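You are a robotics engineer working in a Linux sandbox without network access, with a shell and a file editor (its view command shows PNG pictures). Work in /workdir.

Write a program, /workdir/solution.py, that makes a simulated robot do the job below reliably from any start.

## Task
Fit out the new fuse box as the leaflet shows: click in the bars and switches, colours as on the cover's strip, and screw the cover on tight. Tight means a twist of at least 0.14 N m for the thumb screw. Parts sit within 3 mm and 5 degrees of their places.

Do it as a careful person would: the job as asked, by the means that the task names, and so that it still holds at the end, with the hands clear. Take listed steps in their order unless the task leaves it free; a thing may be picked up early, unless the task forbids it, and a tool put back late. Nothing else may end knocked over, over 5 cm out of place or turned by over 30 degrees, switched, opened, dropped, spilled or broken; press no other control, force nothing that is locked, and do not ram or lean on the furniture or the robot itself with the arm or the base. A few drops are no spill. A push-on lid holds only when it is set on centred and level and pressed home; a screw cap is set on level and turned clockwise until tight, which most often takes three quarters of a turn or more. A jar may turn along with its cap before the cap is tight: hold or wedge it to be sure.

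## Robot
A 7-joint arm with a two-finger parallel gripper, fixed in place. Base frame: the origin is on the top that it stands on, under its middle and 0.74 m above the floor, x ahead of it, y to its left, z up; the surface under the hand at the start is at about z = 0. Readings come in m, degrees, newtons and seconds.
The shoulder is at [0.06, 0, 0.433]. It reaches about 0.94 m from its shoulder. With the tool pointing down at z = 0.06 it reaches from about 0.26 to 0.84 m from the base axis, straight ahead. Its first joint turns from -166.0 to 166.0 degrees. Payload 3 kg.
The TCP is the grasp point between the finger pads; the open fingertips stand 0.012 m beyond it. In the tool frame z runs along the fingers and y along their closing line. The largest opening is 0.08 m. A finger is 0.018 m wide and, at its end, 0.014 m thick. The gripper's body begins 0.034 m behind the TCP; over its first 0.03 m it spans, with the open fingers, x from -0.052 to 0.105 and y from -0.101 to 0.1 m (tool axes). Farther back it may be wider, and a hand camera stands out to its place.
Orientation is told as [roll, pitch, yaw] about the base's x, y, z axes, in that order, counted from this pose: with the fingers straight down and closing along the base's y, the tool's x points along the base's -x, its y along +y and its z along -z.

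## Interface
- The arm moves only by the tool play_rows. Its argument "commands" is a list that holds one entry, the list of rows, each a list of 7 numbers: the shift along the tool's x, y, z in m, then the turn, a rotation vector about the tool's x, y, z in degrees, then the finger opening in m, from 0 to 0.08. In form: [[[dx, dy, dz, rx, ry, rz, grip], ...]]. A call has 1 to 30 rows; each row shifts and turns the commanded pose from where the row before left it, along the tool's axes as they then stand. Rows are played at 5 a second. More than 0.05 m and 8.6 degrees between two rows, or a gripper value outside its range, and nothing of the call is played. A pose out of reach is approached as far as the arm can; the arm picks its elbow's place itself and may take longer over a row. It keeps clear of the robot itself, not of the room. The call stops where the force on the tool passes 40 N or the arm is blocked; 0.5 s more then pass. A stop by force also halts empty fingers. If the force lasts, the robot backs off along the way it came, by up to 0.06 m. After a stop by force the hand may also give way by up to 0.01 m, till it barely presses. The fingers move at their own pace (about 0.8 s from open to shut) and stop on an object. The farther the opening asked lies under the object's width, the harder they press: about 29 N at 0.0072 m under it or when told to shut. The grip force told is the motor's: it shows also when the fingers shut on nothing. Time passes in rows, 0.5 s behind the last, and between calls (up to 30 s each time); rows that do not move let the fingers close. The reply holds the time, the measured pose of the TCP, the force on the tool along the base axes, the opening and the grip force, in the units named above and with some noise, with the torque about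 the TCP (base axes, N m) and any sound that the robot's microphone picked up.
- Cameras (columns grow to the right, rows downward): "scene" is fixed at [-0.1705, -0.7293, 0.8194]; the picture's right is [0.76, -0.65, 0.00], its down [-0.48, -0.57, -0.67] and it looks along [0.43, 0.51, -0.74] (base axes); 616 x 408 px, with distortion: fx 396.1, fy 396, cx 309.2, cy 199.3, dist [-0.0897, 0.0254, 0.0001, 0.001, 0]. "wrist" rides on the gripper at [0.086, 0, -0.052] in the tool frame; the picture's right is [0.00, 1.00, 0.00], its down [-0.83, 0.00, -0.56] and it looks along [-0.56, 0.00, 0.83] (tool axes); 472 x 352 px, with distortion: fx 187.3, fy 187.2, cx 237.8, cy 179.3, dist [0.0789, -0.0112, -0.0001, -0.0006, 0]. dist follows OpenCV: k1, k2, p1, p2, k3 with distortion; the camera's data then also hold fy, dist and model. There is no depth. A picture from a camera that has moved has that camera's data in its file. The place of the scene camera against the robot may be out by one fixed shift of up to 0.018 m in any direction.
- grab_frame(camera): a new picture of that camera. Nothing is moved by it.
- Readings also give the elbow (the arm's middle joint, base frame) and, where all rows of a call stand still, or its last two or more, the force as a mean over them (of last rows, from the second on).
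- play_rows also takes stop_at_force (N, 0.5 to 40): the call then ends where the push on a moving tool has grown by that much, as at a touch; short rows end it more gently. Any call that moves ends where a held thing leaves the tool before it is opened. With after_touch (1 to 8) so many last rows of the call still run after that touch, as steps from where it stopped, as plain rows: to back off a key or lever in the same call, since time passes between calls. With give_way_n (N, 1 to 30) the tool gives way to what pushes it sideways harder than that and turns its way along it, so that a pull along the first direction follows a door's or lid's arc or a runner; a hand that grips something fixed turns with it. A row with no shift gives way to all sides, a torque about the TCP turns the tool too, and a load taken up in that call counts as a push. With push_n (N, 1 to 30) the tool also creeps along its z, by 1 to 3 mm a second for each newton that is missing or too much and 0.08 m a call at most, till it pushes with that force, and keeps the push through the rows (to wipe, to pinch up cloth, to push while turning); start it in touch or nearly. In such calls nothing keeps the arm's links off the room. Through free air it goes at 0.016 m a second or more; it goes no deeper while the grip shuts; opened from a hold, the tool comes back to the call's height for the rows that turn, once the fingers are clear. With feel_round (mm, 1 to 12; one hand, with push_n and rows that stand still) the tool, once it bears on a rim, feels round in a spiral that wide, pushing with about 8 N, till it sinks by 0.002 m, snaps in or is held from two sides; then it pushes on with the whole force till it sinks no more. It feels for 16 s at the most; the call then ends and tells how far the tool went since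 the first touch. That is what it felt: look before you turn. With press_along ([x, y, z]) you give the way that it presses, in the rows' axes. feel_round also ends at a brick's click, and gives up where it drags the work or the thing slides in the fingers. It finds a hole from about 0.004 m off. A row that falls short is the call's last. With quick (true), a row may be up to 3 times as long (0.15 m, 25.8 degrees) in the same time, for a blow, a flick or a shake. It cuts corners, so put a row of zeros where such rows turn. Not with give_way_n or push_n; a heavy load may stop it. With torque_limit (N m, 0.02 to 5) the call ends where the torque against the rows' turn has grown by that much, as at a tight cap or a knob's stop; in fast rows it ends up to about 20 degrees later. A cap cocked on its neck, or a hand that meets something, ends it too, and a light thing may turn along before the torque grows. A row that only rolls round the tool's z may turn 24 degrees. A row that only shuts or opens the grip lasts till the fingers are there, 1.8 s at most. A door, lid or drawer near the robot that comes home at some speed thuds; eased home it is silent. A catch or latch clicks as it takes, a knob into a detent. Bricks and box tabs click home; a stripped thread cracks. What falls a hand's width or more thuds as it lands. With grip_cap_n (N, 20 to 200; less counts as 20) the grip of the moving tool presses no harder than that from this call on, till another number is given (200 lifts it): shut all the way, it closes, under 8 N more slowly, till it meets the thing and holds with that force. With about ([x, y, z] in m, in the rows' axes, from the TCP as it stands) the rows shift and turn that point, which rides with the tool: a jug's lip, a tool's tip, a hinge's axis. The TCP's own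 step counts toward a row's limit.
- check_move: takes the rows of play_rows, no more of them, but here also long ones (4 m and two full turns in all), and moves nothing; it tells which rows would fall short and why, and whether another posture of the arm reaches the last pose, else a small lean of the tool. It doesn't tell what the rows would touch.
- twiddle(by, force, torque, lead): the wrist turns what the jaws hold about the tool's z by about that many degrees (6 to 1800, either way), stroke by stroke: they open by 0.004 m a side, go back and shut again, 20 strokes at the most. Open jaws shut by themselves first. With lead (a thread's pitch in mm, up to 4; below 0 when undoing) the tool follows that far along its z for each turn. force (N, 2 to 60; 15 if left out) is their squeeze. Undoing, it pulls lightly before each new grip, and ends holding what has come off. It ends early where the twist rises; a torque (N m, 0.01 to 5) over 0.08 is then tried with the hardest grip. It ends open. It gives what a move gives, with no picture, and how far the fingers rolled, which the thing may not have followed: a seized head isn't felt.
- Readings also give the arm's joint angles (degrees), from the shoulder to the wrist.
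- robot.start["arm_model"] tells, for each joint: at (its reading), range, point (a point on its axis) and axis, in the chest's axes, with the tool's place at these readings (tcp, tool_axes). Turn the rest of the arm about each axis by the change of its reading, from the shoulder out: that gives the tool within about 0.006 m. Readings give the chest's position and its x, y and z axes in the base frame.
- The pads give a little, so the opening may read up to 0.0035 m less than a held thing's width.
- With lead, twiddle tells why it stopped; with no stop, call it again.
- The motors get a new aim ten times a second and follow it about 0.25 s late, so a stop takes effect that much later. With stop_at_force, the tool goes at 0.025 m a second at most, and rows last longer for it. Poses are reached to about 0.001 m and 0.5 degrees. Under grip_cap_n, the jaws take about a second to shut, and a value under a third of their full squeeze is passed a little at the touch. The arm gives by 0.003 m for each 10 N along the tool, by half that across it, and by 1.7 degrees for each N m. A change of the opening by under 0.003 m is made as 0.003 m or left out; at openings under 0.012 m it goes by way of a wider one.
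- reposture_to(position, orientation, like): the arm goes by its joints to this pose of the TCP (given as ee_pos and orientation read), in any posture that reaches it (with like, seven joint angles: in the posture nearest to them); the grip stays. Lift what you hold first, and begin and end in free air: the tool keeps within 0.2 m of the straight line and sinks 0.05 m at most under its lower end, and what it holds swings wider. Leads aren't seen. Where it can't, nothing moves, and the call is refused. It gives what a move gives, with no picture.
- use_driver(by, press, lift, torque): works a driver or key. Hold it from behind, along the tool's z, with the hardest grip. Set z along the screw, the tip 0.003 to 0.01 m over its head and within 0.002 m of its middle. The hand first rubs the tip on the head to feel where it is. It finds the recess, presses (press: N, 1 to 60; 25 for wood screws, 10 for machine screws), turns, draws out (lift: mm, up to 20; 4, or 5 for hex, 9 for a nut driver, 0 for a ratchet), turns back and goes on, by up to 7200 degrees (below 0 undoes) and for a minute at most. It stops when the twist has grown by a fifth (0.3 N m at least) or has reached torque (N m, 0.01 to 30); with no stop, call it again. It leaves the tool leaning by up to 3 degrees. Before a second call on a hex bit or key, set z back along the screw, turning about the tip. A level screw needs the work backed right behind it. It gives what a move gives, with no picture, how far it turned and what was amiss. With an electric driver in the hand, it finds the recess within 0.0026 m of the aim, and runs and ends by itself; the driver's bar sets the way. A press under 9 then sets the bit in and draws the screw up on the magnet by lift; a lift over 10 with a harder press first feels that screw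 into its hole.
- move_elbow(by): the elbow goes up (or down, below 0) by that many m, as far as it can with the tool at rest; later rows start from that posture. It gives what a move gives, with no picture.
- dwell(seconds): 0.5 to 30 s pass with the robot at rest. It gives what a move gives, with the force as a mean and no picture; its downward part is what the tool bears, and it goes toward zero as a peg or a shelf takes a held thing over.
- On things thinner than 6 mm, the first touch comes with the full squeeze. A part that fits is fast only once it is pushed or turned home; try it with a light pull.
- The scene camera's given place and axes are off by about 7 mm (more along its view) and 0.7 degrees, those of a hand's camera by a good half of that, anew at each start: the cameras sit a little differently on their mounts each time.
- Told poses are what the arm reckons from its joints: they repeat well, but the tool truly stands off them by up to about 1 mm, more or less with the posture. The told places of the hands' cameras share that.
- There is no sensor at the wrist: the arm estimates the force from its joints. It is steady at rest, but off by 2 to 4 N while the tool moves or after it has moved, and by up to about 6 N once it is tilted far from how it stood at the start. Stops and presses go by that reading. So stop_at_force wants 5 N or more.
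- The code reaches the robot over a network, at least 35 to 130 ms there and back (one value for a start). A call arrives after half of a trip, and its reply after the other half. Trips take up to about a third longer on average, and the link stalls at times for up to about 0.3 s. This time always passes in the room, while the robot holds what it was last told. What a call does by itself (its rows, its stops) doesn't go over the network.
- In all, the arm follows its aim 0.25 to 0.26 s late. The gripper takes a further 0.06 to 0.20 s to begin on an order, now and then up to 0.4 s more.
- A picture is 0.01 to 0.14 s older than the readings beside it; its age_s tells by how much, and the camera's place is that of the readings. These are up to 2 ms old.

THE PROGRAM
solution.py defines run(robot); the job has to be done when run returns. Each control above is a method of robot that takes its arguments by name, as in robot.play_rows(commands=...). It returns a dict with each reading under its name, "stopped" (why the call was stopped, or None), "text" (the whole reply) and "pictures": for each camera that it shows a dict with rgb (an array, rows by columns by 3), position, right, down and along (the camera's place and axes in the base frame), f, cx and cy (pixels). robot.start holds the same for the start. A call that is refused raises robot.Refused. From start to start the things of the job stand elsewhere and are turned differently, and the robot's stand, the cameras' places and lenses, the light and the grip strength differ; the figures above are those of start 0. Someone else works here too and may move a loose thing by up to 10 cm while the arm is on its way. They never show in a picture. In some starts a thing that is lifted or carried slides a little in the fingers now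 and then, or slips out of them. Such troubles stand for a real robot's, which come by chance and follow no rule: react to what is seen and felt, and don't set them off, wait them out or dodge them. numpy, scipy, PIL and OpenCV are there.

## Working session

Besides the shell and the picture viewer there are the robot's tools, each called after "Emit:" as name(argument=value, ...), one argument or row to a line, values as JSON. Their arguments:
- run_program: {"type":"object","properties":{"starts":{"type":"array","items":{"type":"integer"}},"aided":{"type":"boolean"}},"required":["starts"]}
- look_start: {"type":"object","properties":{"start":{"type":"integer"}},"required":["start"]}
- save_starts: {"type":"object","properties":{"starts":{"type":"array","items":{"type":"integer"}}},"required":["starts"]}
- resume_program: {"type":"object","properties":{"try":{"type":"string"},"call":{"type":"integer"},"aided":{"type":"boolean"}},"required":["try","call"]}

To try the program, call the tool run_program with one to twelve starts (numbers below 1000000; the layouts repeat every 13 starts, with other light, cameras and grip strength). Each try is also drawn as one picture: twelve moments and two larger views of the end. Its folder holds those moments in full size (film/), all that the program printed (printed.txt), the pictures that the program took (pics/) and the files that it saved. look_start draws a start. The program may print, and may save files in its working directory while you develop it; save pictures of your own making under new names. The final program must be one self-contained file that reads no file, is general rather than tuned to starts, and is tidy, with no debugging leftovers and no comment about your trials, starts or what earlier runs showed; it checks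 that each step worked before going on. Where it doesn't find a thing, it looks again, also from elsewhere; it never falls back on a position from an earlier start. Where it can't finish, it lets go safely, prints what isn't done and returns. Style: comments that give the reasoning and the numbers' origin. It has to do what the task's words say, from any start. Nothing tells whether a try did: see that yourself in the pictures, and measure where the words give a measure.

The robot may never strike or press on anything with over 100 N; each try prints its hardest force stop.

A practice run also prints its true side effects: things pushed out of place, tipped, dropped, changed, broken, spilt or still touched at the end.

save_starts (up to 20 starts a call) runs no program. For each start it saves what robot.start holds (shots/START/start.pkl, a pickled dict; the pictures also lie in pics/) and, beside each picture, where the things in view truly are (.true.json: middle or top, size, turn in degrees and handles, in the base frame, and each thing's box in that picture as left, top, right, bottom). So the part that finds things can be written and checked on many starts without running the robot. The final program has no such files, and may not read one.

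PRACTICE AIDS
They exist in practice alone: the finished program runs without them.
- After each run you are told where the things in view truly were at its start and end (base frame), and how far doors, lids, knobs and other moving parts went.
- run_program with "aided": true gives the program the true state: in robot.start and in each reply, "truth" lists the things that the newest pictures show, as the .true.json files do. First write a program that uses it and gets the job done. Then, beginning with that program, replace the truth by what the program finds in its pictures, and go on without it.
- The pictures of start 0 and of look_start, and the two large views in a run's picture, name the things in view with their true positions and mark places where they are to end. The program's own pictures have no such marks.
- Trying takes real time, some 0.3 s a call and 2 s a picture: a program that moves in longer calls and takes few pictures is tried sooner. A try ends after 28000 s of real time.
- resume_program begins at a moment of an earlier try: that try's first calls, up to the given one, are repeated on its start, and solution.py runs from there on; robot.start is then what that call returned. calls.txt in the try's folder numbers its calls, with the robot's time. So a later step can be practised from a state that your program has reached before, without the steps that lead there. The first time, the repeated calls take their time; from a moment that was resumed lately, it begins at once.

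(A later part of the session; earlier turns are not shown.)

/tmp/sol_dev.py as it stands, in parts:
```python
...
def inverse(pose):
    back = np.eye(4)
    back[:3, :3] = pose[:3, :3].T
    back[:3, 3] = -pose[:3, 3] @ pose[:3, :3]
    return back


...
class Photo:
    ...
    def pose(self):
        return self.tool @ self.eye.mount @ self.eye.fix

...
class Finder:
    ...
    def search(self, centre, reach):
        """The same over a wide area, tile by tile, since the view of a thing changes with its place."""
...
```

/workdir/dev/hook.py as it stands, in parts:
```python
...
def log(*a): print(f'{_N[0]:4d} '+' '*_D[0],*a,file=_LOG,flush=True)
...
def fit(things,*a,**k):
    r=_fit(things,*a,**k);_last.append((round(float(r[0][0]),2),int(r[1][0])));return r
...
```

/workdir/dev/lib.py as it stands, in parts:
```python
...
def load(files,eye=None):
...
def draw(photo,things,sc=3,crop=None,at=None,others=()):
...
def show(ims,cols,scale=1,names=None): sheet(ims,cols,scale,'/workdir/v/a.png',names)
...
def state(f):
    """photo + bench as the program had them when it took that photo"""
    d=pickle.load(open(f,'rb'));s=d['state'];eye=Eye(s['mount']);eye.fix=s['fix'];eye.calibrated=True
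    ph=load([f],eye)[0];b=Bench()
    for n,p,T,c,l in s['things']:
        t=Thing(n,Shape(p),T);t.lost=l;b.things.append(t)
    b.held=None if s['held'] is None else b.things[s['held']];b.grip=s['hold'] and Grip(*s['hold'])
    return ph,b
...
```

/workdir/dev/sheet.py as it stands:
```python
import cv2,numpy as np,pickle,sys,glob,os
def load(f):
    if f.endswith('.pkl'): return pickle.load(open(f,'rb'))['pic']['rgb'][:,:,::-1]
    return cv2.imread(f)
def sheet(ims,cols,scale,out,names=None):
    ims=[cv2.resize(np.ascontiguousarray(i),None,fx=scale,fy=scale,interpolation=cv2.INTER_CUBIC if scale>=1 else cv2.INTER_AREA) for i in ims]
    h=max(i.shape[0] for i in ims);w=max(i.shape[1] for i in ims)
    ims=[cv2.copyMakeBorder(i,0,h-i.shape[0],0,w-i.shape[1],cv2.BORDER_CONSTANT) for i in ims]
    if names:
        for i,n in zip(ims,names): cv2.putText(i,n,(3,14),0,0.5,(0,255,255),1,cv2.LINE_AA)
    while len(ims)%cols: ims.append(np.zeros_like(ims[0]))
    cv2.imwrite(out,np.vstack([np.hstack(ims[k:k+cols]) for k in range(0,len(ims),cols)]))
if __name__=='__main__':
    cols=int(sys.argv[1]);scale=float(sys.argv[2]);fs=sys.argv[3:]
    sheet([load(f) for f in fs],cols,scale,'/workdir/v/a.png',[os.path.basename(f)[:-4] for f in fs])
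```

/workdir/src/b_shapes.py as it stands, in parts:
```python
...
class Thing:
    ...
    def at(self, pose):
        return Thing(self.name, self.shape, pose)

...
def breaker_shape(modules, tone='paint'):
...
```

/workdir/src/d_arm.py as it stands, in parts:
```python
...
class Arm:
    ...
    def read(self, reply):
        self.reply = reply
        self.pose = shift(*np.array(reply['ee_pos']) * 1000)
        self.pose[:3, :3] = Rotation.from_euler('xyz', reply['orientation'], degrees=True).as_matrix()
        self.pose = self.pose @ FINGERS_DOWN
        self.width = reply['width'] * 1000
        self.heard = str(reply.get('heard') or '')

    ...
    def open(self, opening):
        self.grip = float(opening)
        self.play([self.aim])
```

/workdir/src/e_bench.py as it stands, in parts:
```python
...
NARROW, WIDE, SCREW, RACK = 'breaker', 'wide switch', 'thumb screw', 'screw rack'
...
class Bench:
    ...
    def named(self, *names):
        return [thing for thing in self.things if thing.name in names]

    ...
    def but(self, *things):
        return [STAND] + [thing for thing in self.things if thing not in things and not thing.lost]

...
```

```bash
cd /workdir/dev; cat > t22.py <<'E'
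from lib import *
import sys,re
for run in sys.argv[1:]:
  L=open(f'/workdir/runs/{run}/log.txt').read().split('\n');col=None;cols={}
  for l in L:
      m=re.search(r'fit_switch \[(\w+)',l)
      if m: col=m.group(1)
      if l.endswith('photo'): cols[int(l.split()[0])]=col
  prev=None
  for f in sorted(glob.glob(f'/workdir/runs/{run}/p0*.pkl')):
    if 'state' not in pickle.load(open(f,'rb')): continue
    ph,b=state(f)
    if not b.held: prev=None;continue
    if prev is None: prev=b.grip.pose
    t=b.held
    if abs(prev[2,2])<.99: continue
    if t.name in (NARROW,WIDE): t.shape=breaker_shape(1+(t.name==WIDE),cols[int(f[-8:-4])])
    out=[]
    for sl in ((1.5,1,2.5,.1,.05,.5),(1.5,1,.1,.1,.05,.5)):
        seen=t.at(ph.tool@inverse(prev));T=seen.pose
        (s,),(c,)=fit([seen],[ph],b.but(t),sl,(8,5,3,2,2),frame=ph.tool)
        out.append(f'{s:.2f} {int(c):3d} {(ph.tool[:3,:3].T@(seen.pose[:3,3]-T[:3,3])).round(1)}')
    print(f[-8:-4],t.name[:7],cols[int(f[-8:-4])] if t.name in (NARROW,WIDE) else '',*out)
E
export OMP_NUM_THREADS=1; (python t22.py 022_start15 > /tmp/o1 2>&1 & python t22.py 022_start25 024_start15 > /tmp/o2 2>&1; wait); paste /tmp/o1 /tmp/o2 | expand -t 80
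```

```text
0091 neutral  0.89 100 [0.2 1.1 0.8] 0.85  97 [0.6 1.1 0. ]                     0113 neutral  0.95  91 [-1.3  0.8  0.9] 0.96  90 [-0.6  0.7  0. ]
0094 neutral  0.88  90 [-0.2  1.   1.2] 0.86  90 [0.5 1.1 0. ]                  0116 neutral  0.90  93 [-1.5  0.8  1.2] 0.90  92 [-0.6  0.7  0. ]
0116 earth b  0.91 102 [-0.   0.6  0.6] 0.85 104 [0.3 0.7 0. ]                  0134 earth b  0.91  90 [-1.   0.   1.1] 0.87  87 [-0.2 -0.1  0. ]
0119 earth b  0.77  92 [0.  0.5 0.4] 0.78  92 [0.3 0.6 0. ]                     0137 earth b  0.90  91 [-1.   0.2  1.1] 0.82  92 [-0.   0.2  0. ]
0138 busbar  0.91 169 [ 0.1 -0.   0.5] 0.90 167 [ 0.1 -0.   0. ]                0161 busbar  0.88 160 [-0.1 -0.   1.9] 0.79 156 [ 0.2 -0.2  0. ]
0141 busbar  0.81 165 [ 1.  -0.1 -0.5] 0.80 168 [ 1.  -0.1 -0. ]                0177 busbar  0.82 147 [-0.2 -0.6  0.7] 0.83 145 [-0.1 -0.6  0. ]
0161 wide sw red 0.85 187 [-0.6 -0.2  0.7] 0.83 187 [-0.1 -0.3  0.1]            0180 busbar  0.65 145 [ 0.4 -0.8 -1.2] 0.66 147 [ 0.3 -0.7 -0. ]
0164 wide sw red 0.90 147 [-0.5 -0.2  0.6] 0.88 147 [ 0.  -0.3  0.1]            0201 wide sw red 0.90 163 [-0.7 -0.8  0.8] 0.82 164 [ 0.1 -0.9  0.2]
0184 wide sw purple 0.85 182 [-0.4  0.8  0.4] 0.84 183 [-0.3  0.8  0.1]         0204 wide sw red 0.90 146 [-0.5 -0.8  0.7] 0.87 146 [ 0.2 -0.9  0.1]
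0187 wide sw purple 0.87 135 [0.1 0.8 0.3] 0.88 135 [0.3 0.8 0. ]               0225 wide sw purple 0.87 165 [-0.7  0.2  0.7] 0.85 165 [-0.   0.2  0.1]
0208 breaker black 0.73 114 [-0.4 -0.4  0.6] 0.81 114 [-0.1 -0.4  0.1]          0228 wide sw purple 0.85 157 [-0.6  0.2  0.5] 0.89 157 [-0.1  0.1  0.1]
0211 breaker black 0.80  70 [-0.4 -0.4  0.5] 0.87  70 [ 0.2 -0.6  0. ]          0249 breaker black 0.78  97 [-1.  -0.5  1.1] 0.63  97 [-0.1 -0.5  0.1]
0234 breaker blue 0.82 119 [-0.9 -0.8  0.4] 0.85 120 [-0.6 -0.8  0.1]           0252 breaker black 0.78 102 [-0.7 -0.6  0.8] 0.69 101 [ 0.  -0.5  0.1]
0241 breaker blue 0.83 121 [-0.8 -0.8  0.4] 0.84 122 [-0.6 -0.7  0.1]           0272 breaker blue 0.79 109 [-0.7 -0.4  0.6] 0.75 110 [-0.2 -0.4  0.1]
0244 breaker blue 0.86  85 [-1.  -0.8  0.4] 0.86  85 [-0.5 -0.8  0. ]           0275 breaker blue 0.77 110 [-0.5 -0.4  0.5] 0.73 110 [-0.  -0.4  0. ]
0282 breaker blue 0.85 124 [-0.4 -0.3  0.7] 0.84 124 [ 0.2 -0.3  0.1]           0295 breaker blue 0.79 110 [-1.  -1.6  0.5] 0.74 110 [-0.4 -1.6  0.1]
0285 breaker blue 0.78  95 [-0.4 -0.3  0.8] 0.88  95 [ 0.6 -0.4  0.1]           0298 breaker blue 0.69 107 [-0.9 -1.6  0.5] 0.68 106 [-0.4 -1.6  0.1]
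0324 breaker black 0.72 116 [-0.7  1.   0.9] 0.65 118 [-0.1  1.   0.1]          0319 breaker black 0.66 107 [-0.9 -0.4  0.6] 0.67 102 [-0.3 -0.4  0.1]
0327 breaker black 0.68  87 [-0.9  0.9  1. ] 0.73  86 [0.4 0.7 0. ]             0322 breaker black 0.62  86 [-0.9 -0.4  0.6] 0.66  82 [-0.2 -0.3  0.1]
0353 breaker yellow 0.45 114 [-1.   0.1  0.6] 0.44 113 [-0.4  0.4  0. ]         0343 breaker yellow 0.84 113 [-0.7 -0.9  0.6] 0.79 114 [-0.1 -0.9  0.1]
0356 breaker yellow 0.43 114 [-1.   0.   0.5] 0.40 114 [-0.4 -0.1  0.1]         0346 breaker yellow 0.87 106 [-0.6 -0.9  0.7] 0.82 106 [ 0.2 -1.   0.1]
0369 breaker yellow 0.43 108 [-0.9 -0.8 -0.5] 0.44 108 [-1.5 -1.  -0. ]         0392 breaker blue 0.76 110 [-0.9 -0.3  0.7] 0.66 111 [-0.3 -0.3  0.1]
0372 breaker yellow 0.44 108 [-0.9 -1.1 -0.4] 0.42 108 [-1.3 -1.1 -0. ]         0395 breaker blue 0.79  84 [-0.8 -0.4  0.7] 0.73  84 [-0.  -0.3  0. ]
0385 breaker yellow 0.47 111 [-1.4 -1.  -0.4] 0.44 111 [-1.8 -1.1 -0. ]         0415 breaker orange 0.80 106 [-0.5  1.   0.8] 0.70 106 [0.1 0.9 0.1]
0388 breaker yellow 0.38 112 [-1.2 -1.  -0.2] 0.37 112 [-1.4 -1.  -0. ]         0418 breaker orange 0.71  77 [-0.6  1.1  0.8] 0.69  77 [0.4 1.1 0. ]
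0402 breaker yellow 0.48 147 [-1.1 -1.2 -0.3] 0.46 147 [-1.4 -1.2 -0. ]         0440 breaker green 0.73 120 [-1.1 -0.1  0.8] 0.68 120 [-0.6 -0.2  0.1]
0417 breaker yellow 0.47 117 [-0.9 -0.3  0.5] 0.45 117 [-0.5 -0.2  0.1]         0443 breaker green 0.73  91 [-1.2 -0.   0.9] 0.68  92 [ 0.1 -0.3  0. ]
0420 breaker yellow 0.45  95 [-0.9 -0.6  0.6] 0.41  95 [-0.2 -0.8  0. ]         0085 cover  0.81 296 [0.1 0.6 0.5] 0.82 294 [0.4 0.6 0.3]
0433 breaker yellow 0.43 126 [-0.6  0.2  0. ] 0.43 126 [-0.6  0.3  0. ]         0088 cover  0.96 234 [0.2 0.6 0.4] 0.95 234 [0.5 0.6 0.3]
0436 breaker yellow 0.33 103 [-1.   0.2  0.1] 0.33 103 [-0.9  0.2  0. ]         0108 thumb s  0.82  40 [-1.5 -0.6  1.1] 0.67  39 [-0.3 -0.6  0. ]
0449 breaker yellow 0.41 128 [-0.7  0.2  0.1] 0.41 128 [-0.6  0.2  0. ]         0111 thumb s  0.95  22 [-1.4 -0.6  1.1] 0.73  22 [-0.2 -0.5  0. ]
0452 breaker yellow 0.28 102 [-0.9  0.1  0. ] 0.28 102 [-0.8  0.1  0. ]         0235 thumb s  0.79  19 [-0.9 -0.6  0.8] 0.63  19 [-0.  -0.4  0. ]
0466 breaker yellow 0.48 156 [-0.8  0.2  0.1] 0.49 156 [-0.7  0.2  0. ]         0238 thumb s  0.86  22 [-1.1 -1.2  1. ] 0.70  20 [-0.1 -1.1  0. ]
0491 breaker yellow 0.47 119 [-0.3 -0.2  0.3] 0.45 119 [-0.  -0.1  0. ]         
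0494 breaker yellow 0.43  95 [-0.6 -0.5  0.5] 0.40  94 [-0.1 -0.5  0. ]         
0507 breaker yellow 0.45 122 [-0.4 -0.1  0.3] 0.42 123 [-0.2 -0.1  0.1]         
0510 breaker yellow 0.33  95 [-0.4 -0.3  0.2] 0.35  95 [-0.1 -0.4  0. ]         
0523 breaker yellow 0.45 120 [-0.3 -0.   0.2] 0.46 120 [-0.2 -0.   0. ]         
0526 breaker yellow 0.28 102 [-0.6 -0.   0.3] 0.30 102 [-0.3  0.1  0. ]         
0540 breaker yellow 0.49 149 [-0.4 -0.1  0.2] 0.51 149 [-0.3 -0.1  0.1]         
0560 breaker yellow 0.84 112 [-0.8 -0.2  0.4] 0.84 112 [-0.4 -0.2  0.1]         
0563 breaker yellow 0.85 115 [-0.7 -0.2  0.4] 0.78 115 [-0.3 -0.2  0.1]         
0601 breaker blue 0.79 108 [-0.6 -0.2  0.8] 0.72 109 [ 0.1 -0.1  0.1]           
0604 breaker blue 0.76  90 [-0.6 -0.3  0.8] 0.78  90 [ 0.3 -0.2  0. ]           
0625 breaker orange 0.79 103 [-0.3 -0.9  0.6] 0.76 103 [ 0.1 -0.8  0.1]         
0628 breaker orange 0.79  84 [-0.4 -1.   0.7] 0.81  84 [ 0.3 -1.   0. ]         
0650 breaker green 0.84 116 [-0.7 -0.8  0.8] 0.72 116 [ 0.  -0.7  0.1]          
0653 breaker green 0.72  87 [-0.8 -0.8  0.8] 0.75  87 [ 0.2 -0.9  0. ]          
0690 cover  0.90 378 [-0.4 -0.3  0.4] 0.86 378 [ 1.2 -0.2  0.2]                 
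0706 cover  0.85 334 [ 0.2 -0.1  0.5] 0.86 334 [ 0.6 -0.   0.3]                 
0709 cover  0.95 237 [ 0.3 -0.1  0.5] 0.92 237 [ 0.7 -0.   0.3]                 
0729 thumb s  0.82  40 [-1.3  0.1  1.3] 0.65  40 [0.  0.1 0. ]                  
0732 thumb s  0.91  22 [-1.3  0.1  1.3] 0.55  22 [0.  0.2 0. ]                  
0826 thumb s  1.00  15 [-0.7 -0.6  0.8] 1.00  16 [ 0.3 -0.6  0. ]               
0829 thumb s  0.95  21 [-1.1 -0.4  1. ] 0.76  21 [ 0.  -0.3  0. ]               
```

```bash
cd /workdir; dev/lg 022_start25 230 | sed -n '/ 355 set_aside/,/ 388 /p' | cut -c1-230; cd dev; python -c "
from lib import *
ims=[]
for k in ('0359','0369','0380'):
    f=glob.glob(f'/workdir/runs/022_start25/p{k[:3]}*.pkl');print(f)
for f in sorted(glob.glob('/workdir/runs/022_start25/p03[5-8]*.pkl')):
    ph,b=state(f);ims.append(draw(ph,b.named(NARROW),sc=1.3,others=[b.box]))
show(ims,3)"
```

```text
 355 set_aside breaker@[818.7 389.8 0 0 0 -19.1] [280.7 242.3 30.6 0 -0.1 3.8] []
 355 grasp breaker@[818.7 389.8 0 0 0 -19.1] [[[-5.7 0 61.7 166.3 0 68.9],45,67],[[-3.1 0 58.6 163.1 0 76.1],45,67]] 
 362 > {'saf': 9} [814.3 390.9 60.4] F [-0.5, 1.2, -0.8] w 66.5 
 363 grip [-5.6 0.7 60.4 68.6 -0.2 -166 ] w 47.5 q [28.9, 85.2, -5.1, 44.5, -57.7, 17.8, -100.5]
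 363 put_down breaker@[668.7 359.8 0 0 0 3.8]
 363 untwist
 365 > repostu {'position': [0.4329285874888023, 0.1931948980527352, 0.4], 'orientation': [0.17448773259368222, 44.956922056086505, -178.53710295394157], 'like': [27.386323649950537, -10, 0, 145, 0, 45, -154.00437500129635]} [432.
 369 hold [(0.18, 182), (0.16, 190), (0.14, 196), (0.19, 153), (0.21, 120)] [-5.6 0.7 60.4 68.6 -0.2 -166 ]
 371 > {'saf': 9} [663.1 359.6 64.3] F [-0.9, -0.6, -3.4] w 47.5 STOP the arm was blocked; the commanded pose is now the measured one 
 374 fit_switch [blue,1,-63.00]
 374 grasp breaker@[668.7 359.8 0 0 0 3.8] 
 374 untwist
 376 > repostu {'position': [0.4207071791175726, 0.2151518787578751, 0.4], 'orientation': [0.4999999999999816, 44.59999999999997, -175.60000000000002], 'like': [30.814910302900167, -10, 0, 145, 0, 45, -153.38002366988223]} [421.1 
 380 refresh breaker True [(0.56, 202), (0.23, 200)] moved [-0.2 1.9 0 0 0 -15.4]
 380 TROUBLE the breaker is not as it seemed
 381 fit_switch [blue,1,-63.00]
 381 grasp breaker@[668.4 361.7 0 0 0 -11.7] 
 385 refresh breaker True [(0.92, 207), (0.61, 213)] moved [0.6 -0.1 0 0 0 -4.5]
 387 > {'saf': 9} [667.4 361.9 57.7] F [0.9, -0.6, 1.8] w 60.5 
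 388 grip [-1.7 0 57.7 -0.3 -0.2 179.9] w 44.5 q [22.6, 61.5, 9.9, 80.7, -14.1, 38.9, -125.3]
[]
['/workdir/runs/022_start25/p0369.pkl', '/workdir/runs/022_start25/p0360.pkl']
['/workdir/runs/022_start25/p0385.pkl', '/workdir/runs/022_start25/p0380.pkl']
```

View /workdir/v/a.png

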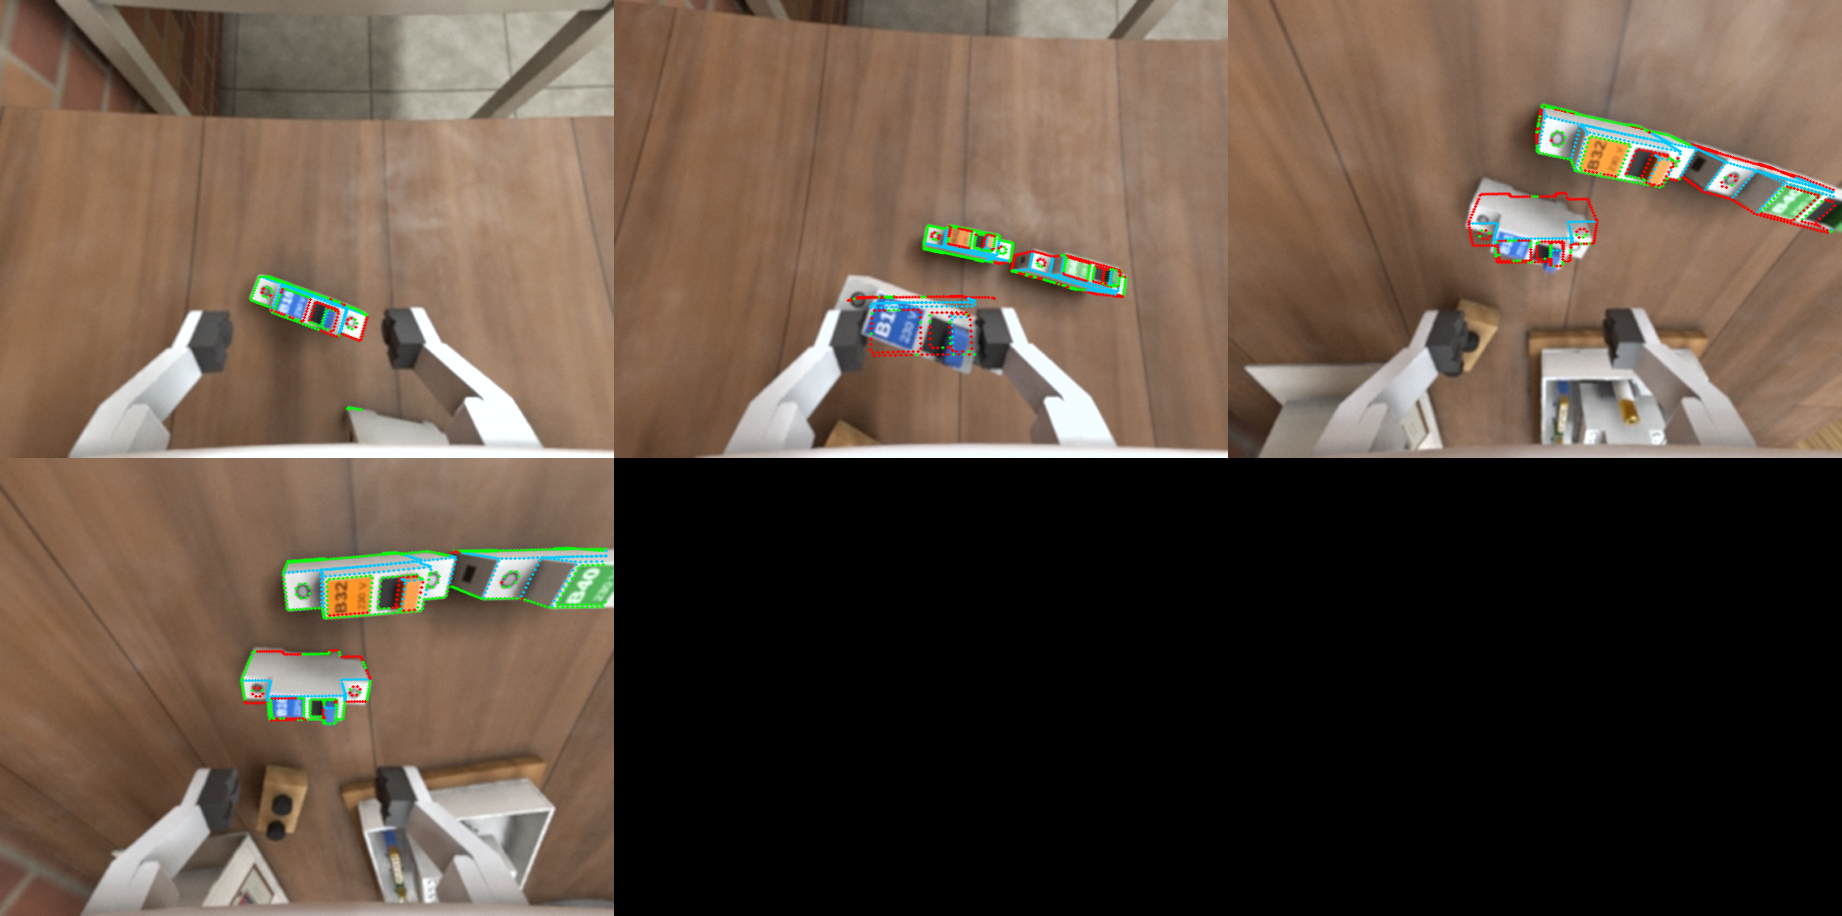

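```bash
cd /workdir; wc -l src/*.py; cat src/h_job.py
```

```text
   73 src/a_geom.py
  239 src/b_shapes.py
  339 src/c_vision.py
  139 src/d_arm.py
  187 src/e_bench.py
  268 src/f_plan.py
  275 src/g_hands.py
  292 src/h_job.py
 1812 total
# ------------------------------------------------------------------ the job

# Heights in the box: a screw's tip when it rests on the thread, and the TCP that holds its knob all the way down.
SCREW_REST, KNOB_Z = 68.5, 98.0
# The task asks for 0.14 N m; the rest is a margin for the arm's estimate.
TIGHT = .22


class Job(Worker):
    """The leaflet's steps."""

    def __init__(self, robot):
        super().__init__(robot)
        self.slots, self.done = [], []

    def persist(self, action, tries=8):
        """Repeat an action until it reports success; each trouble leaves the hand empty and clear."""
        reason = 'it did not come out right'
        for _ in range(tries):
            try:
                self.let_go()
                for thing in self.bench.things:
                    if thing.lost:
                        self.find_again(thing)
                if action():
                    return
            except Trouble as trouble:
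                reason = str(trouble)
        raise Trouble(reason)

    def one(self, name):
        self.complete([name])
        if not self.bench.named(name):
            raise Trouble(f'the {name} is nowhere to be seen')
        return self.bench.named(name)[0]

    # ---------------------------------------------------------- getting ready

    def read_cover(self):
        cover = self.one('cover')
        # Two sides, since glare can wash the colours out.
        photos = [photo for spin in (0, 90) if (photo := self.look_at(carry(cover.pose, (0, STRIP_Y, COVER_TOP)), spin, 220))]
        cover.lost = not (photos and self.bench.refresh(cover, photos))
        self.slots = None if cover.lost else read_strip(cover, photos, self.bench.but(cover))
        return bool(self.slots)

    def make_way(self, thing, seat, keep_out=(), insist=True):
        """Move a part out of keep_out, to where it can be picked up for its seat."""
        bench = self.bench
        loose = [other for other in bench.named(*BAR_SEATS, NARROW, WIDE) if other is not thing and not other.lost]
        fixed = bench.but(thing, *loose)
        if thing.name == 'cover':
            return self.shift_cover(thing, seat, keep_out, fixed, loose)
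        if self.set_aside(thing, seat, keep_out):
            return None
        # A part that is hemmed in needs its neighbours moved first.
        for (grip, *_), _ in carries(thing, seat, fixed, keep_out, self.table, bench.tall) if insist else ():
            space = hand(thing.pose @ grip.pose @ grip.skew, grip.opening)
            for other in loose:
                if room(space, [other]) < 6:
                    self.make_way(other, bench.box.pose @ usual_seat(other), [*keep_out, *space], False)
            return self.make_way(thing, seat, keep_out, False)
        raise Trouble(f'there is no way to move the {thing.name} to a free spot')

    def shift_cover(self, cover, seat, keep_out, fixed, loose):
        """Slide the cover to where its handle is within reach; failing that, to where it can be carried off."""
        def merit(grips):
            def rate(pose):
                moved = cover.at(pose)
                return max(leeway(moved, grip, fixed) for grip in grips) if room([moved], keep_out, 16) > 15 else 0
            return rate

        handles = [grip for grip in fitting_grips(cover) if seat_leeway(cover, grip, seat, self.bench.tall) > 0]
        sides = [grip for grip in pinches(cover, 3) if abs(grip.pose[0, 3]) < 100]
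        if not (handles and self.slide(cover, merit(handles), fixed, loose, keep_out) or self.set_aside(cover, seat, keep_out)
                or self.slide(cover, merit(sides), fixed, loose, keep_out)):
            raise Trouble('there is no room to move the cover')

    def slide(self, thing, merit, fixed, loose, keep_out=()):
        for legs, in_the_way in slides(thing, merit, fixed, loose, self.table):
            path = sweep(thing, legs)
            goal = (path[-1] if thing.name == 'box' else keep_out[-1] if keep_out else self.bench.box).pose
            for other in in_the_way:
                if room([other], path, 13) < 12:
                    self.make_way(other, goal @ usual_seat(other), [*path, *keep_out])
            ends = thing.middle + np.cumsum(legs, 0)
            for end in ends:
                self.drag(thing, (end - thing.middle) * (1, 1, 0))
            return True
        return False

    def place_box(self):
        """Close to its base the arm can't hold its fingers straight down, so the box may have to be drawn out."""
        bench = self.bench
        if box_merit(bench.box.pose, bench.tall) > 10:
            return True
        loose = bench.named(*BAR_SEATS, NARROW, WIDE, 'cover')
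        if not self.slide(bench.box, lambda pose: box_merit(pose, bench.tall), bench.but(bench.box, *loose), loose):
            raise Trouble('there is no room to slide the box')
        return False

    # ---------------------------------------------------------- fitting

    def fetch(self, things, seat, suits=lambda thing: True):
        """Pick up the handiest of these parts. False if one had to be moved first."""
        bench = self.bench
        place = bench.box.pose @ seat
        if max(seat_leeway(things[0], grip, place, bench.tall) for grip in fitting_grips(things[0])) < 0:
            self.place_box()
            return False
        options = [(direct_grips(thing, place, bench.but(thing), bench.tall), thing) for thing in things]
        grips, thing = max(options, key=lambda pair: (pair[0][0][0] if pair[0] else 0) - gap(pair[1], bench.box, 900) / 100)
        if self.grasp(thing, (grip for _, grip in grips), lambda grip: [raised(thing.pose @ grip.pose, grip.width, thing.at(inverse(grip.pose)))],
                      lambda: suits(thing)):
            return True
        self.make_way(thing, place)
        return False

    def tool_for(self, seat, x=0.0, y=0.0, z=0.0):
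        """The tool's pose that has the held part this far from its seat."""
        return self.bench.box.pose @ shift(x, y, z) @ seat @ self.grip.pose

    def measure(self):
        """Measure the held part and the box in one photo, so that the camera's own errors cancel."""
        photo, box = self.photo(), self.bench.box
        self.measure_hold(photo)
        if not self.bench.refresh(box, [photo]):
            box.lost = True
            self.rise()
            self.find_again(box)
            return False
        return True

    def bring(self, seat, x, z):
        """Carry the held part over the box and lower it to x and z from its seat."""
        for _ in range(4):
            near = self.tool_for(seat, x, z=z)
            if not self.travel(raised(near, self.grip.width, self.load), then=[self.tool_for(seat)]):
                break
            if self.measure():
                near = self.tool_for(seat, x, z=z)
                self.move(raised(near, self.grip.width, self.load))
                if not self.feel_to(near):
                    self.rise()
                elif self.measure():
                    return
        raise Trouble(f'the {self.held.name} does not get to its place')

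    def push_home(self, forces, **options):
        """Press with growing force until the part clicks."""
        for force in forces:
            self.arm.press(force, **options)
            options = {}
            if clicked := 'snap' in self.arm.heard:
                break
        self.arm.press(2, 3)
        self.check_hold()
        return clicked

    def leave(self, seat):
        thing = self.held
        self.bench.join(thing, seat)
        self.release(FITTING[thing.name][2])

    def fit_bar(self, name):
        seat = bar_seat(name)
        if not self.fetch([self.one(name)], seat):
            return False
        # The clips stand 6 mm over the floor and leave 0.6 mm all round.
        for _ in range(3):
            self.bring(seat, 0, 8)
            self.move(self.tool_for(seat, z=7))
            self.arm.settle(self.tool_for(seat, z=7))
            if self.push_home((8, 18, 26, 30), feel_round=2):
                self.leave(seat)
                return True
        raise Trouble(f'the {name} does not click in')

    def switches_for(self, slot):
        """The loose switches of a slot's colour; all are matched to all open slots at once."""
        loose, slots = self.bench.named(NARROW, WIDE), [other for other in self.slots if other not in self.done]
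        costs = [[hue_cost(thing.colours, colour) + 9 * ((thing.name == WIDE) != (modules == 2)) for colour, modules, _ in slots]
                 for thing in loose]
        return [loose[a] for a, b in zip(*linear_sum_assignment(np.reshape(costs, (-1, len(slots)))))
                if slots[b][0] == slot[0] and costs[a][b] < 9]

    def fit_switch(self, slot):
        colour, _, x = slot
        if not self.switches_for(slot):
            self.complete([NARROW, WIDE])
        if not self.switches_for(slot):
            raise Trouble(f'no {colour} switch is to be seen')
        seat = shift(x, 0, ON_RAIL)
        if not self.fetch(self.switches_for(slot), seat, lambda thing: thing in self.switches_for(slot)):
            return False
        # Each switch comes down 2 mm clear of the last and moves up to it just over the rail; the last one does so
        # over the rail's end stop, which stands 18 mm above the seat. The row has 0.3 mm of play per switch.
        height = 22 if x < -90 else 9
        for extra in (.2, -.7, 1):
            self.bring(seat, -2, 23)
            self.feel_to(self.tool_for(seat, -2, z=height))
            self.move(self.tool_for(seat, extra, z=height), 1.0)
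            self.feel_to(self.tool_for(seat, extra, z=7))
            if self.push_home((10, 18, 26, 30, 30)):
                self.leave(seat)
                self.done.append(slot)
                return True
        raise Trouble(f'the {colour} switch does not click in')

    def fit_cover(self):
        seat = shift(z=RIM)
        if not self.fetch([self.one('cover')], seat):
            return False
        # The window meets the switches' noses 16 mm over the seat, with 1 mm of play all round.
        self.bring(seat, 0, 21)
        for x, y in ((0, 0), (0, 1), (0, -1), (1, 0), (-1, 0)):
            self.move(self.tool_for(seat, x, y, 19))
            self.arm.settle(self.tool_for(seat, x, y, 19))
            self.feel_to(self.tool_for(seat, x, y, -1))
            if self.held.pose[2, 3] < RIM + 3:
                self.leave(seat)
                return True
        raise Trouble('the cover does not go down')

    def screw_tool(self, x):
        """Where each stroke on a screw begins. The fingers clear the switches only within 30 degrees of the box's y axis."""
        box = self.bench.box.pose
        yaw = max((0, 180), key=lambda yaw: min(ease(box @ tool_pose(x, 0, z, yaw + end)) for end in (-30, 30) for z in (KNOB_Z, 150)))
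        return box @ tool_pose(x, 0, KNOB_Z, yaw + 30)

    def fit_screw(self, x):
        bench, seat = self.bench, shift(x, 0, SCREW_REST)
        if not self.fetch(bench.named(SCREW), seat):
            return False
        seat = seat @ turn(z=yaw_of(inverse(bench.box.pose) @ self.screw_tool(x) @ inverse(self.grip.pose)))
        for _ in range(3):
            self.bring(seat, 0, 15)
            self.move(self.tool_for(seat, z=13))
            self.arm.settle(self.tool_for(seat, z=13))
            self.arm.press(5, feel_round=3)
            self.check_hold()
            # The tip goes 10 mm down through the cover before it meets the thread.
            if self.held.pose[2, 3] < SCREW_REST + 4:
                self.leave(seat)
                return True
        raise Trouble('the screw does not go into its hole')

    def tighten(self, x):
        arm, box = self.arm, self.bench.box
        if not self.travel(raised(self.screw_tool(x), 32), 32):
            raise Trouble('the screw is out of reach')
        box.lost = not self.bench.refresh(box, [self.photo()])
        if box.lost or not (self.move(raised(self.screw_tool(x), 32)) and self.feel_to(self.screw_tool(x))):
            return False
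        # About six turns bring a screw home.
        for stroke in range(70):
            arm.twiddle(by=60, force=15, torque=TIGHT, lead=.8)
            self.probe(stroke)
            if arm.width < 27:
                raise Trouble('the screw is not between the fingers')
            if 'torque asked' in str(arm.reply['stopped']):
                return True
            arm.go(self.screw_tool(x))
        raise Trouble('the screw does not get tight')

    def probe(self, stroke):
        pass

    def steps(self):
        yield 'reading the cover', self.read_cover
        yield 'bringing the box within reach', self.place_box
        for name in BAR_SEATS:
            yield f'the {name}', functools.partial(self.fit_bar, name)
        # The leaflet has the wide switches first, then the row from their end on.
        for slot in sorted(self.slots, key=lambda slot: (-slot[1], -slot[2])):
            yield f'the {slot[0]} switch', functools.partial(self.fit_switch, slot)
        yield 'the cover', self.fit_cover
        for x in (-POST_X, POST_X):
            yield 'a thumb screw', functools.partial(self.fit_screw, x)
            yield 'tightening a thumb screw', functools.partial(self.tighten, x)


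def run(robot):
    job, step = Job(robot), 'finding the kit'
    try:
        job.survey()
        for step, action in job.steps():
            job.persist(action)
    except Trouble as trouble:
        print(f'Not done: {step} and all after it, because {trouble}.')
    with contextlib.suppress(Trouble):
        job.let_go()
```

```bash
cd /workdir; cat src/g_hands.py
```

```text
# ------------------------------------------------------------------ looking, gripping, moving

# How far a held thing may be off in the fingers. The pads set it square; as a rule it keeps the slant
# that it stood with, which one photo tells only to 2 degrees, but it can swing about their line.
IN_HAND, SWUNG = (1.5, 1, 2.5, .1, .05, .5), (1.5, 1, 2.5, .1, 2, .5)


class Worker:
    """The arm, its camera and what they know of the bench."""

    def __init__(self, robot):
        self.arm, self.bench, self.table = Arm(robot), Bench(), None
        self.eye = Eye(inverse(self.arm.pose) @ camera_pose(robot.start['pictures']['wrist']))
        # The thing in the fingers, and how it is held.
        self.held = self.grip = None

    # ---------------------------------------------------------- moving

    @property
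    def load(self):
        return self.held.at(inverse(self.grip.pose)) if self.held else None

    def check_hold(self):
        """Keep track of the held thing; the pads give by up to 3.5 mm, more means that it is gone."""
        if self.held:
            self.held.pose = self.arm.pose @ self.load.pose
            if abs(self.arm.width - self.grip.width) > min(3.6, .6 * self.grip.width):
                thing, self.held = self.held, None
                thing.lost = True
                raise Trouble(f'the {thing.name} is not in the fingers')

    def move(self, goal, step=45.0, **options):
        reached = self.arm.go(goal, step, **options)
        self.check_hold()
        return reached

    def feel_to(self, goal):
        """Go slowly and stop at a touch; the force reading is up to 4 N off while the arm moves."""
        return self.move(goal, 4.0, stop_at_force=9)

    def route(self, goal, opening):
        return route(self.arm.aim, goal, self.grip.width if self.held else opening, self.load,
                     [thing for thing in self.bench.tall if thing is not self.held])

    def untwist(self):
        """Leaning grips and work near the base leave the arm rolled. Undo that high over the leaflet."""
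        polar = to_polar(self.arm.aim)
        polar[1:3] = 420, 400
        if poses := self.route(from_polar(polar), self.arm.width):
            self.arm.play(poses)
            with contextlib.suppress(self.arm.robot.Refused):
                self.arm.untwist(poses[-1])
            self.check_hold()

    def travel(self, goal, opening=None, then=()):
        """Go to a pose over the top of everything. False, with no move, if that or what follows is out of reach."""
        arm = self.arm
        if arm.twisted > 50:
            self.untwist()
        poses = self.route(goal, opening)
        if poses and not arm.can(poses + list(then)) and arm.twisted > 15:
            self.untwist()
            poses = self.route(goal, opening)
        if not poses or not arm.can(poses + list(then)):
            return False
        if not self.held:
            arm.grip = float(opening)
        reached = arm.play(poses)
        self.check_hold()
        if not reached:
            raise Trouble('the arm was stopped on its way')
        return True

    def rise(self):
        top = raised(self.arm.aim, self.arm.width, self.load)
        self.move(top, 20.0)

    # ---------------------------------------------------------- looking

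    def photo(self):
        arm = self.arm
        return Photo(arm.robot.grab_frame(camera='wrist')['pictures']['wrist'], self.eye, arm.pose[:3, 3], arm.width)

    def look_at(self, point, spin=0.0, distance=280.0):
        """A photo of a point from about this distance, or None."""
        outward = unit((point - SHOULDER) * (1, 1, 0))
        tool = tool_pose(0, 0, 0, math.degrees(math.atan2(outward[1], outward[0])) + spin)
        # Aim with the upper half of the picture; the fingers hide some of the lower.
        ray = (tool @ self.eye.mount)[:3, :3] @ unit(np.array((0, -.15, 1)))
        tool[:3, 3] = point - distance * ray - carry(tool, self.eye.mount[:3, 3])
        for out, up in sorted(itertools.product(range(-300, 301, 30), (0, 60, 120)), key=lambda step: math.hypot(*step)):
            goal = shift(*outward[:2] * out, up) @ tool
            if ease(goal) > 35 and room(hand(goal, 0), self.bench.tall) > 25 and self.travel(goal, 0):
                return self.photo()
        return None

    def views(self, centre, reach, distance=280.0):
        """Photos that cover the table round centre, the nearest first, each with the point that it is aimed at."""
        points = square_grid(centre, 4, .75 * distance, 0).reshape(-1, 3)
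        offsets = np.linalg.norm(points - points[len(points) // 2], axis=1)
        for count, index in enumerate(np.argsort(offsets, kind='stable')):
            point = points[index]
            wanted = not count or (self.table.bears(MODELS[SCREW].at(shift(*point))) if self.table else point[0] > -100)
            if offsets[index] <= reach and wanted and 150 < np.linalg.norm((point - SHOULDER)[:2]) < 950:
                if photo := self.look_at(point, 90.0 * (count % 2), distance):
                    yield point, photo

    def survey(self):
        """Find the kit, and how the camera truly sits on the hand."""
        arm, bench, photos = self.arm, self.bench, []
        arm.grip = 0.0
        # Steep and slanting views in turn, all from higher than the leaflet stands.
        ring = [from_polar([azimuth, 380, 330, 0, 5, 0] if k % 2 else [azimuth, 420, 340, 0, 25, 0])
                for k, azimuth in enumerate(range(-70, 99, 21))]
        for pose in ring if to_polar(arm.pose)[0] < 14 else ring[::-1]:
            arm.play(arc(arm.aim, pose))
            photos.append(self.photo())
        bench.discover(['box'], photos)
        for point, photo in self.views((400, 0), 450, 480.0) if bench.missing(['box']) else ():
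            photos.append(photo)
            bench.discover(['box'], photos[-3:], point, 300)
            if not bench.missing(['box']):
                break
        if bench.missing(['box']):
            raise Trouble('the box is nowhere to be seen')
        fit(bench.things, photos, [STAND], radii=(8, 5, 3, 2, 2, 2), calibrate=True)
        self.eye.calibrated = True
        bench.discover(['cover'], photos, bench.box.middle, 480)
        # The leaflet leans behind the box. Anywhere else, the room's long edges could pass for it.
        behind = carry(bench.box.pose, (0, 260, 0))
        bench.discover(['leaflet'], photos, behind, 220)
        # Only views with the hand turned tell a shift of the camera from a shift of the box.
        for spin, distance in ((90, 230), (170, 280), (90, 300), (-70, 260)):
            if photo := self.look_at(bench.box.middle, spin, distance + 150 * bool(bench.missing(['leaflet']))):
                photos.append(photo)
                fit(bench.named('box', 'cover'), photos, bench.tall, radii=(9, 6, 4, 3, 2, 2), calibrate=True)
                bench.discover(['leaflet'], photos, behind, 220)
        for leaflet in bench.named('leaflet'):
            bench.refresh(leaflet, photos)
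        names = [name for name in KIT if name != 'leaflet']
        bench.discover(names, photos, bench.box.middle, 620)
        self.confirm()
        self.table = Table(bench.things, photos)
        self.complete(names, photos)
        self.table = Table(bench.things, photos)
        bench.things += [MODELS[SCREW].at(rack.pose @ hole) for rack in bench.named(RACK) for hole in RACK_HOLES]

    def confirm(self):
        """Clutter can pass for a part in one view, so a doubtful find has to show in another."""
        for thing in [thing for thing in self.bench.things if thing.doubtful]:
            photos = (self.look_at(thing.middle, spin, 240) for spin in (45, 135))
            thing.doubtful = False
            if not any(photo and self.bench.refresh(thing, [photo]) for photo in photos):
                self.bench.things.remove(thing)

    def complete(self, names, photos=None):
        """Look closer, all over the table, for the things of these kinds that are still missing."""
        bench, photos = self.bench, [] if photos is None else photos
        for point, photo in self.views(bench.box.middle, 650) if bench.missing(names) else ():
            photos.append(photo)
            bench.discover(names, photos[-1:] + photos[-3:-1], point, 190)
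            self.confirm()
            if not bench.missing(names):
                break

    def find_again(self, thing):
        """Search for a thing that is not where it was: round its old place first, then ever farther."""
        thing.lost, old = True, thing.middle * (1, 1, 0)
        large = thing.shape.radius > 120
        models = [resting(thing, tumble) for tumble in [np.eye(4), *TUMBLES.get(thing.name, ())]]
        for point, photo in self.views(old, 650, 380.0 if large else 280.0):
            found = [pair for model in models for pair in candidates(model, [photo], self.bench.but(thing), point, 170, 3)]
            if found:
                thing.fresh = True
                thing.pose, thing.lost, thing.colours = max(found, key=lambda pair: pair[0])[1].pose, False, []
                self.bench.note_colour(thing, [photo])
                return
        raise Trouble(f'the {thing.name} is nowhere to be seen')

    def check_round(self, thing, photo):
        """Measure a thing and its neighbours anew; those that have gone are marked as lost."""
        for other in [thing] + self.bench.but(thing, self.held, *self.bench.tall)[1:]:
            if other is thing or gap(other, thing, 121) < 120:
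                seen = self.bench.refresh(other, [photo])
                other.lost = seen is False or (other is thing and not seen and not thing.fresh)

    # ---------------------------------------------------------- gripping

    def grasp(self, thing, grips, then=lambda grip: (), suits=lambda: True):
        """Take a thing by the first of the grips that the arm can do, with what is to follow. False if there is none."""
        arm = self.arm
        for grip in itertools.islice(grips, 8):
            tool = thing.pose @ grip.pose @ grip.skew
            if self.travel(above(thing, tool, grip.opening), grip.opening, [tool, *then(grip)]):
                break
        else:
            return False
        self.check_round(thing, self.photo())
        planned, tool, thing.fresh = tool, thing.pose @ grip.pose @ grip.skew, False
        if thing.lost or not suits() or max(apart(planned, tool)) > 12 or leeway(thing, grip, self.bench.but(thing), False) < 0:
            raise Trouble(f'the {thing.name} is not as it seemed')
        self.move(above(thing, tool, grip.opening))
        if not self.feel_to(tool):
            raise Trouble(f'the fingers met something on the way down to the {thing.name}')
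        arm.open(0)
        self.held, self.grip = thing, Grip(grip.pose @ inverse(tool) @ arm.pose, grip.width, grip.opening)
        self.check_hold()
        return True

    def measure_hold(self, photo):
        """See how the held thing really sits between the fingers."""
        thing, tries = self.held, []
        for slid, swung in ((0, 0), (4, 0), (8, 0), (0, 6), (0, -6)):
            seen = thing.at(photo.tool @ shift(z=slid) @ turn(y=swung) @ self.load.pose)
            (share,), _ = fit([seen], [photo], self.bench.but(thing), SWUNG if swung else IN_HAND, (8, 5, 3, 2, 2), frame=photo.tool)
            tries.append((share - .04 * bool(slid) - .1 * bool(swung), seen.pose))
        share, pose = max(tries, key=lambda one: one[0])
        if share > .4:
            thing.pose, self.grip = pose, self.grip._replace(pose=inverse(pose) @ photo.tool)

    def release(self, opening):
        thing, self.held = self.held, None
        self.arm.open(opening)
        self.move(above(thing, self.arm.aim, opening), 20.0)

    def put_down(self, placed):
        """Stand the held thing on the table as placed shows it. False if that is out of reach."""
        thing, tool = self.held, placed.pose @ self.grip.pose
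        if not self.travel(raised(tool, self.grip.width, self.load), then=[tool]):
            return False
        self.measure_hold(self.photo())
        tool = placed.pose @ self.grip.pose
        self.move(raised(tool, self.grip.width, self.load))
        self.feel_to(shift(z=-1.5) @ tool)
        if thing.pose[2, 3] - placed.pose[2, 3] > 5:
            self.rise()
            raise Trouble(f'something is in the way of the {thing.name}')
        thing.pose = placed.pose
        self.release(self.grip.opening)
        return True

    def let_go(self):
        """Stand anything held on a free spot and lift the hand clear."""
        bench = self.bench
        if thing := self.held:
            self.rise()
            others = bench.but(thing)
            spots = (placed for placed in free_spots(settled(thing), thing.middle, (0, 45, -45), others, self.table)
                     if leeway(placed, self.grip, others) > 5)
            if not any(self.put_down(placed) for placed in itertools.islice(spots, 10)):
                self.feel_to(shift(z=-lowest([thing]) - 1.5) @ self.arm.aim)
                self.release(self.grip.opening)
        else:
            self.rise()

    def set_aside(self, thing, seat, keep_out=()):
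        """Carry a part to a free spot from which it can be fitted. False if there is no way."""
        for grips, placed in carries(thing, seat, self.bench.but(thing), keep_out, self.table, self.bench.tall):
            def then(grip):
                up, over = (raised(one.pose @ grip.pose, grip.width, thing.at(inverse(grip.pose))) for one in (thing, placed))
                return [up, *arc(up, over), placed.pose @ grip.pose]

            if self.grasp(thing, grips, then):
                return self.put_down(placed)
        return False

    def drag(self, thing, leg):
        """Slide a large thing over the table and see where it ends."""
        if not self.grasp(thing, drag_grips(thing, leg, self.bench.but(thing)), lambda grip: [shift(*leg) @ thing.pose @ grip.pose]):
            raise Trouble(f'no grip on the {thing.name} is within reach')
        # The box takes some 13 N to move; twice that means it has met something.
        self.move(shift(*leg) @ self.arm.aim, 10.0, stop_at_force=30)
        self.release(self.grip.opening)
        self.find_again(thing)
```

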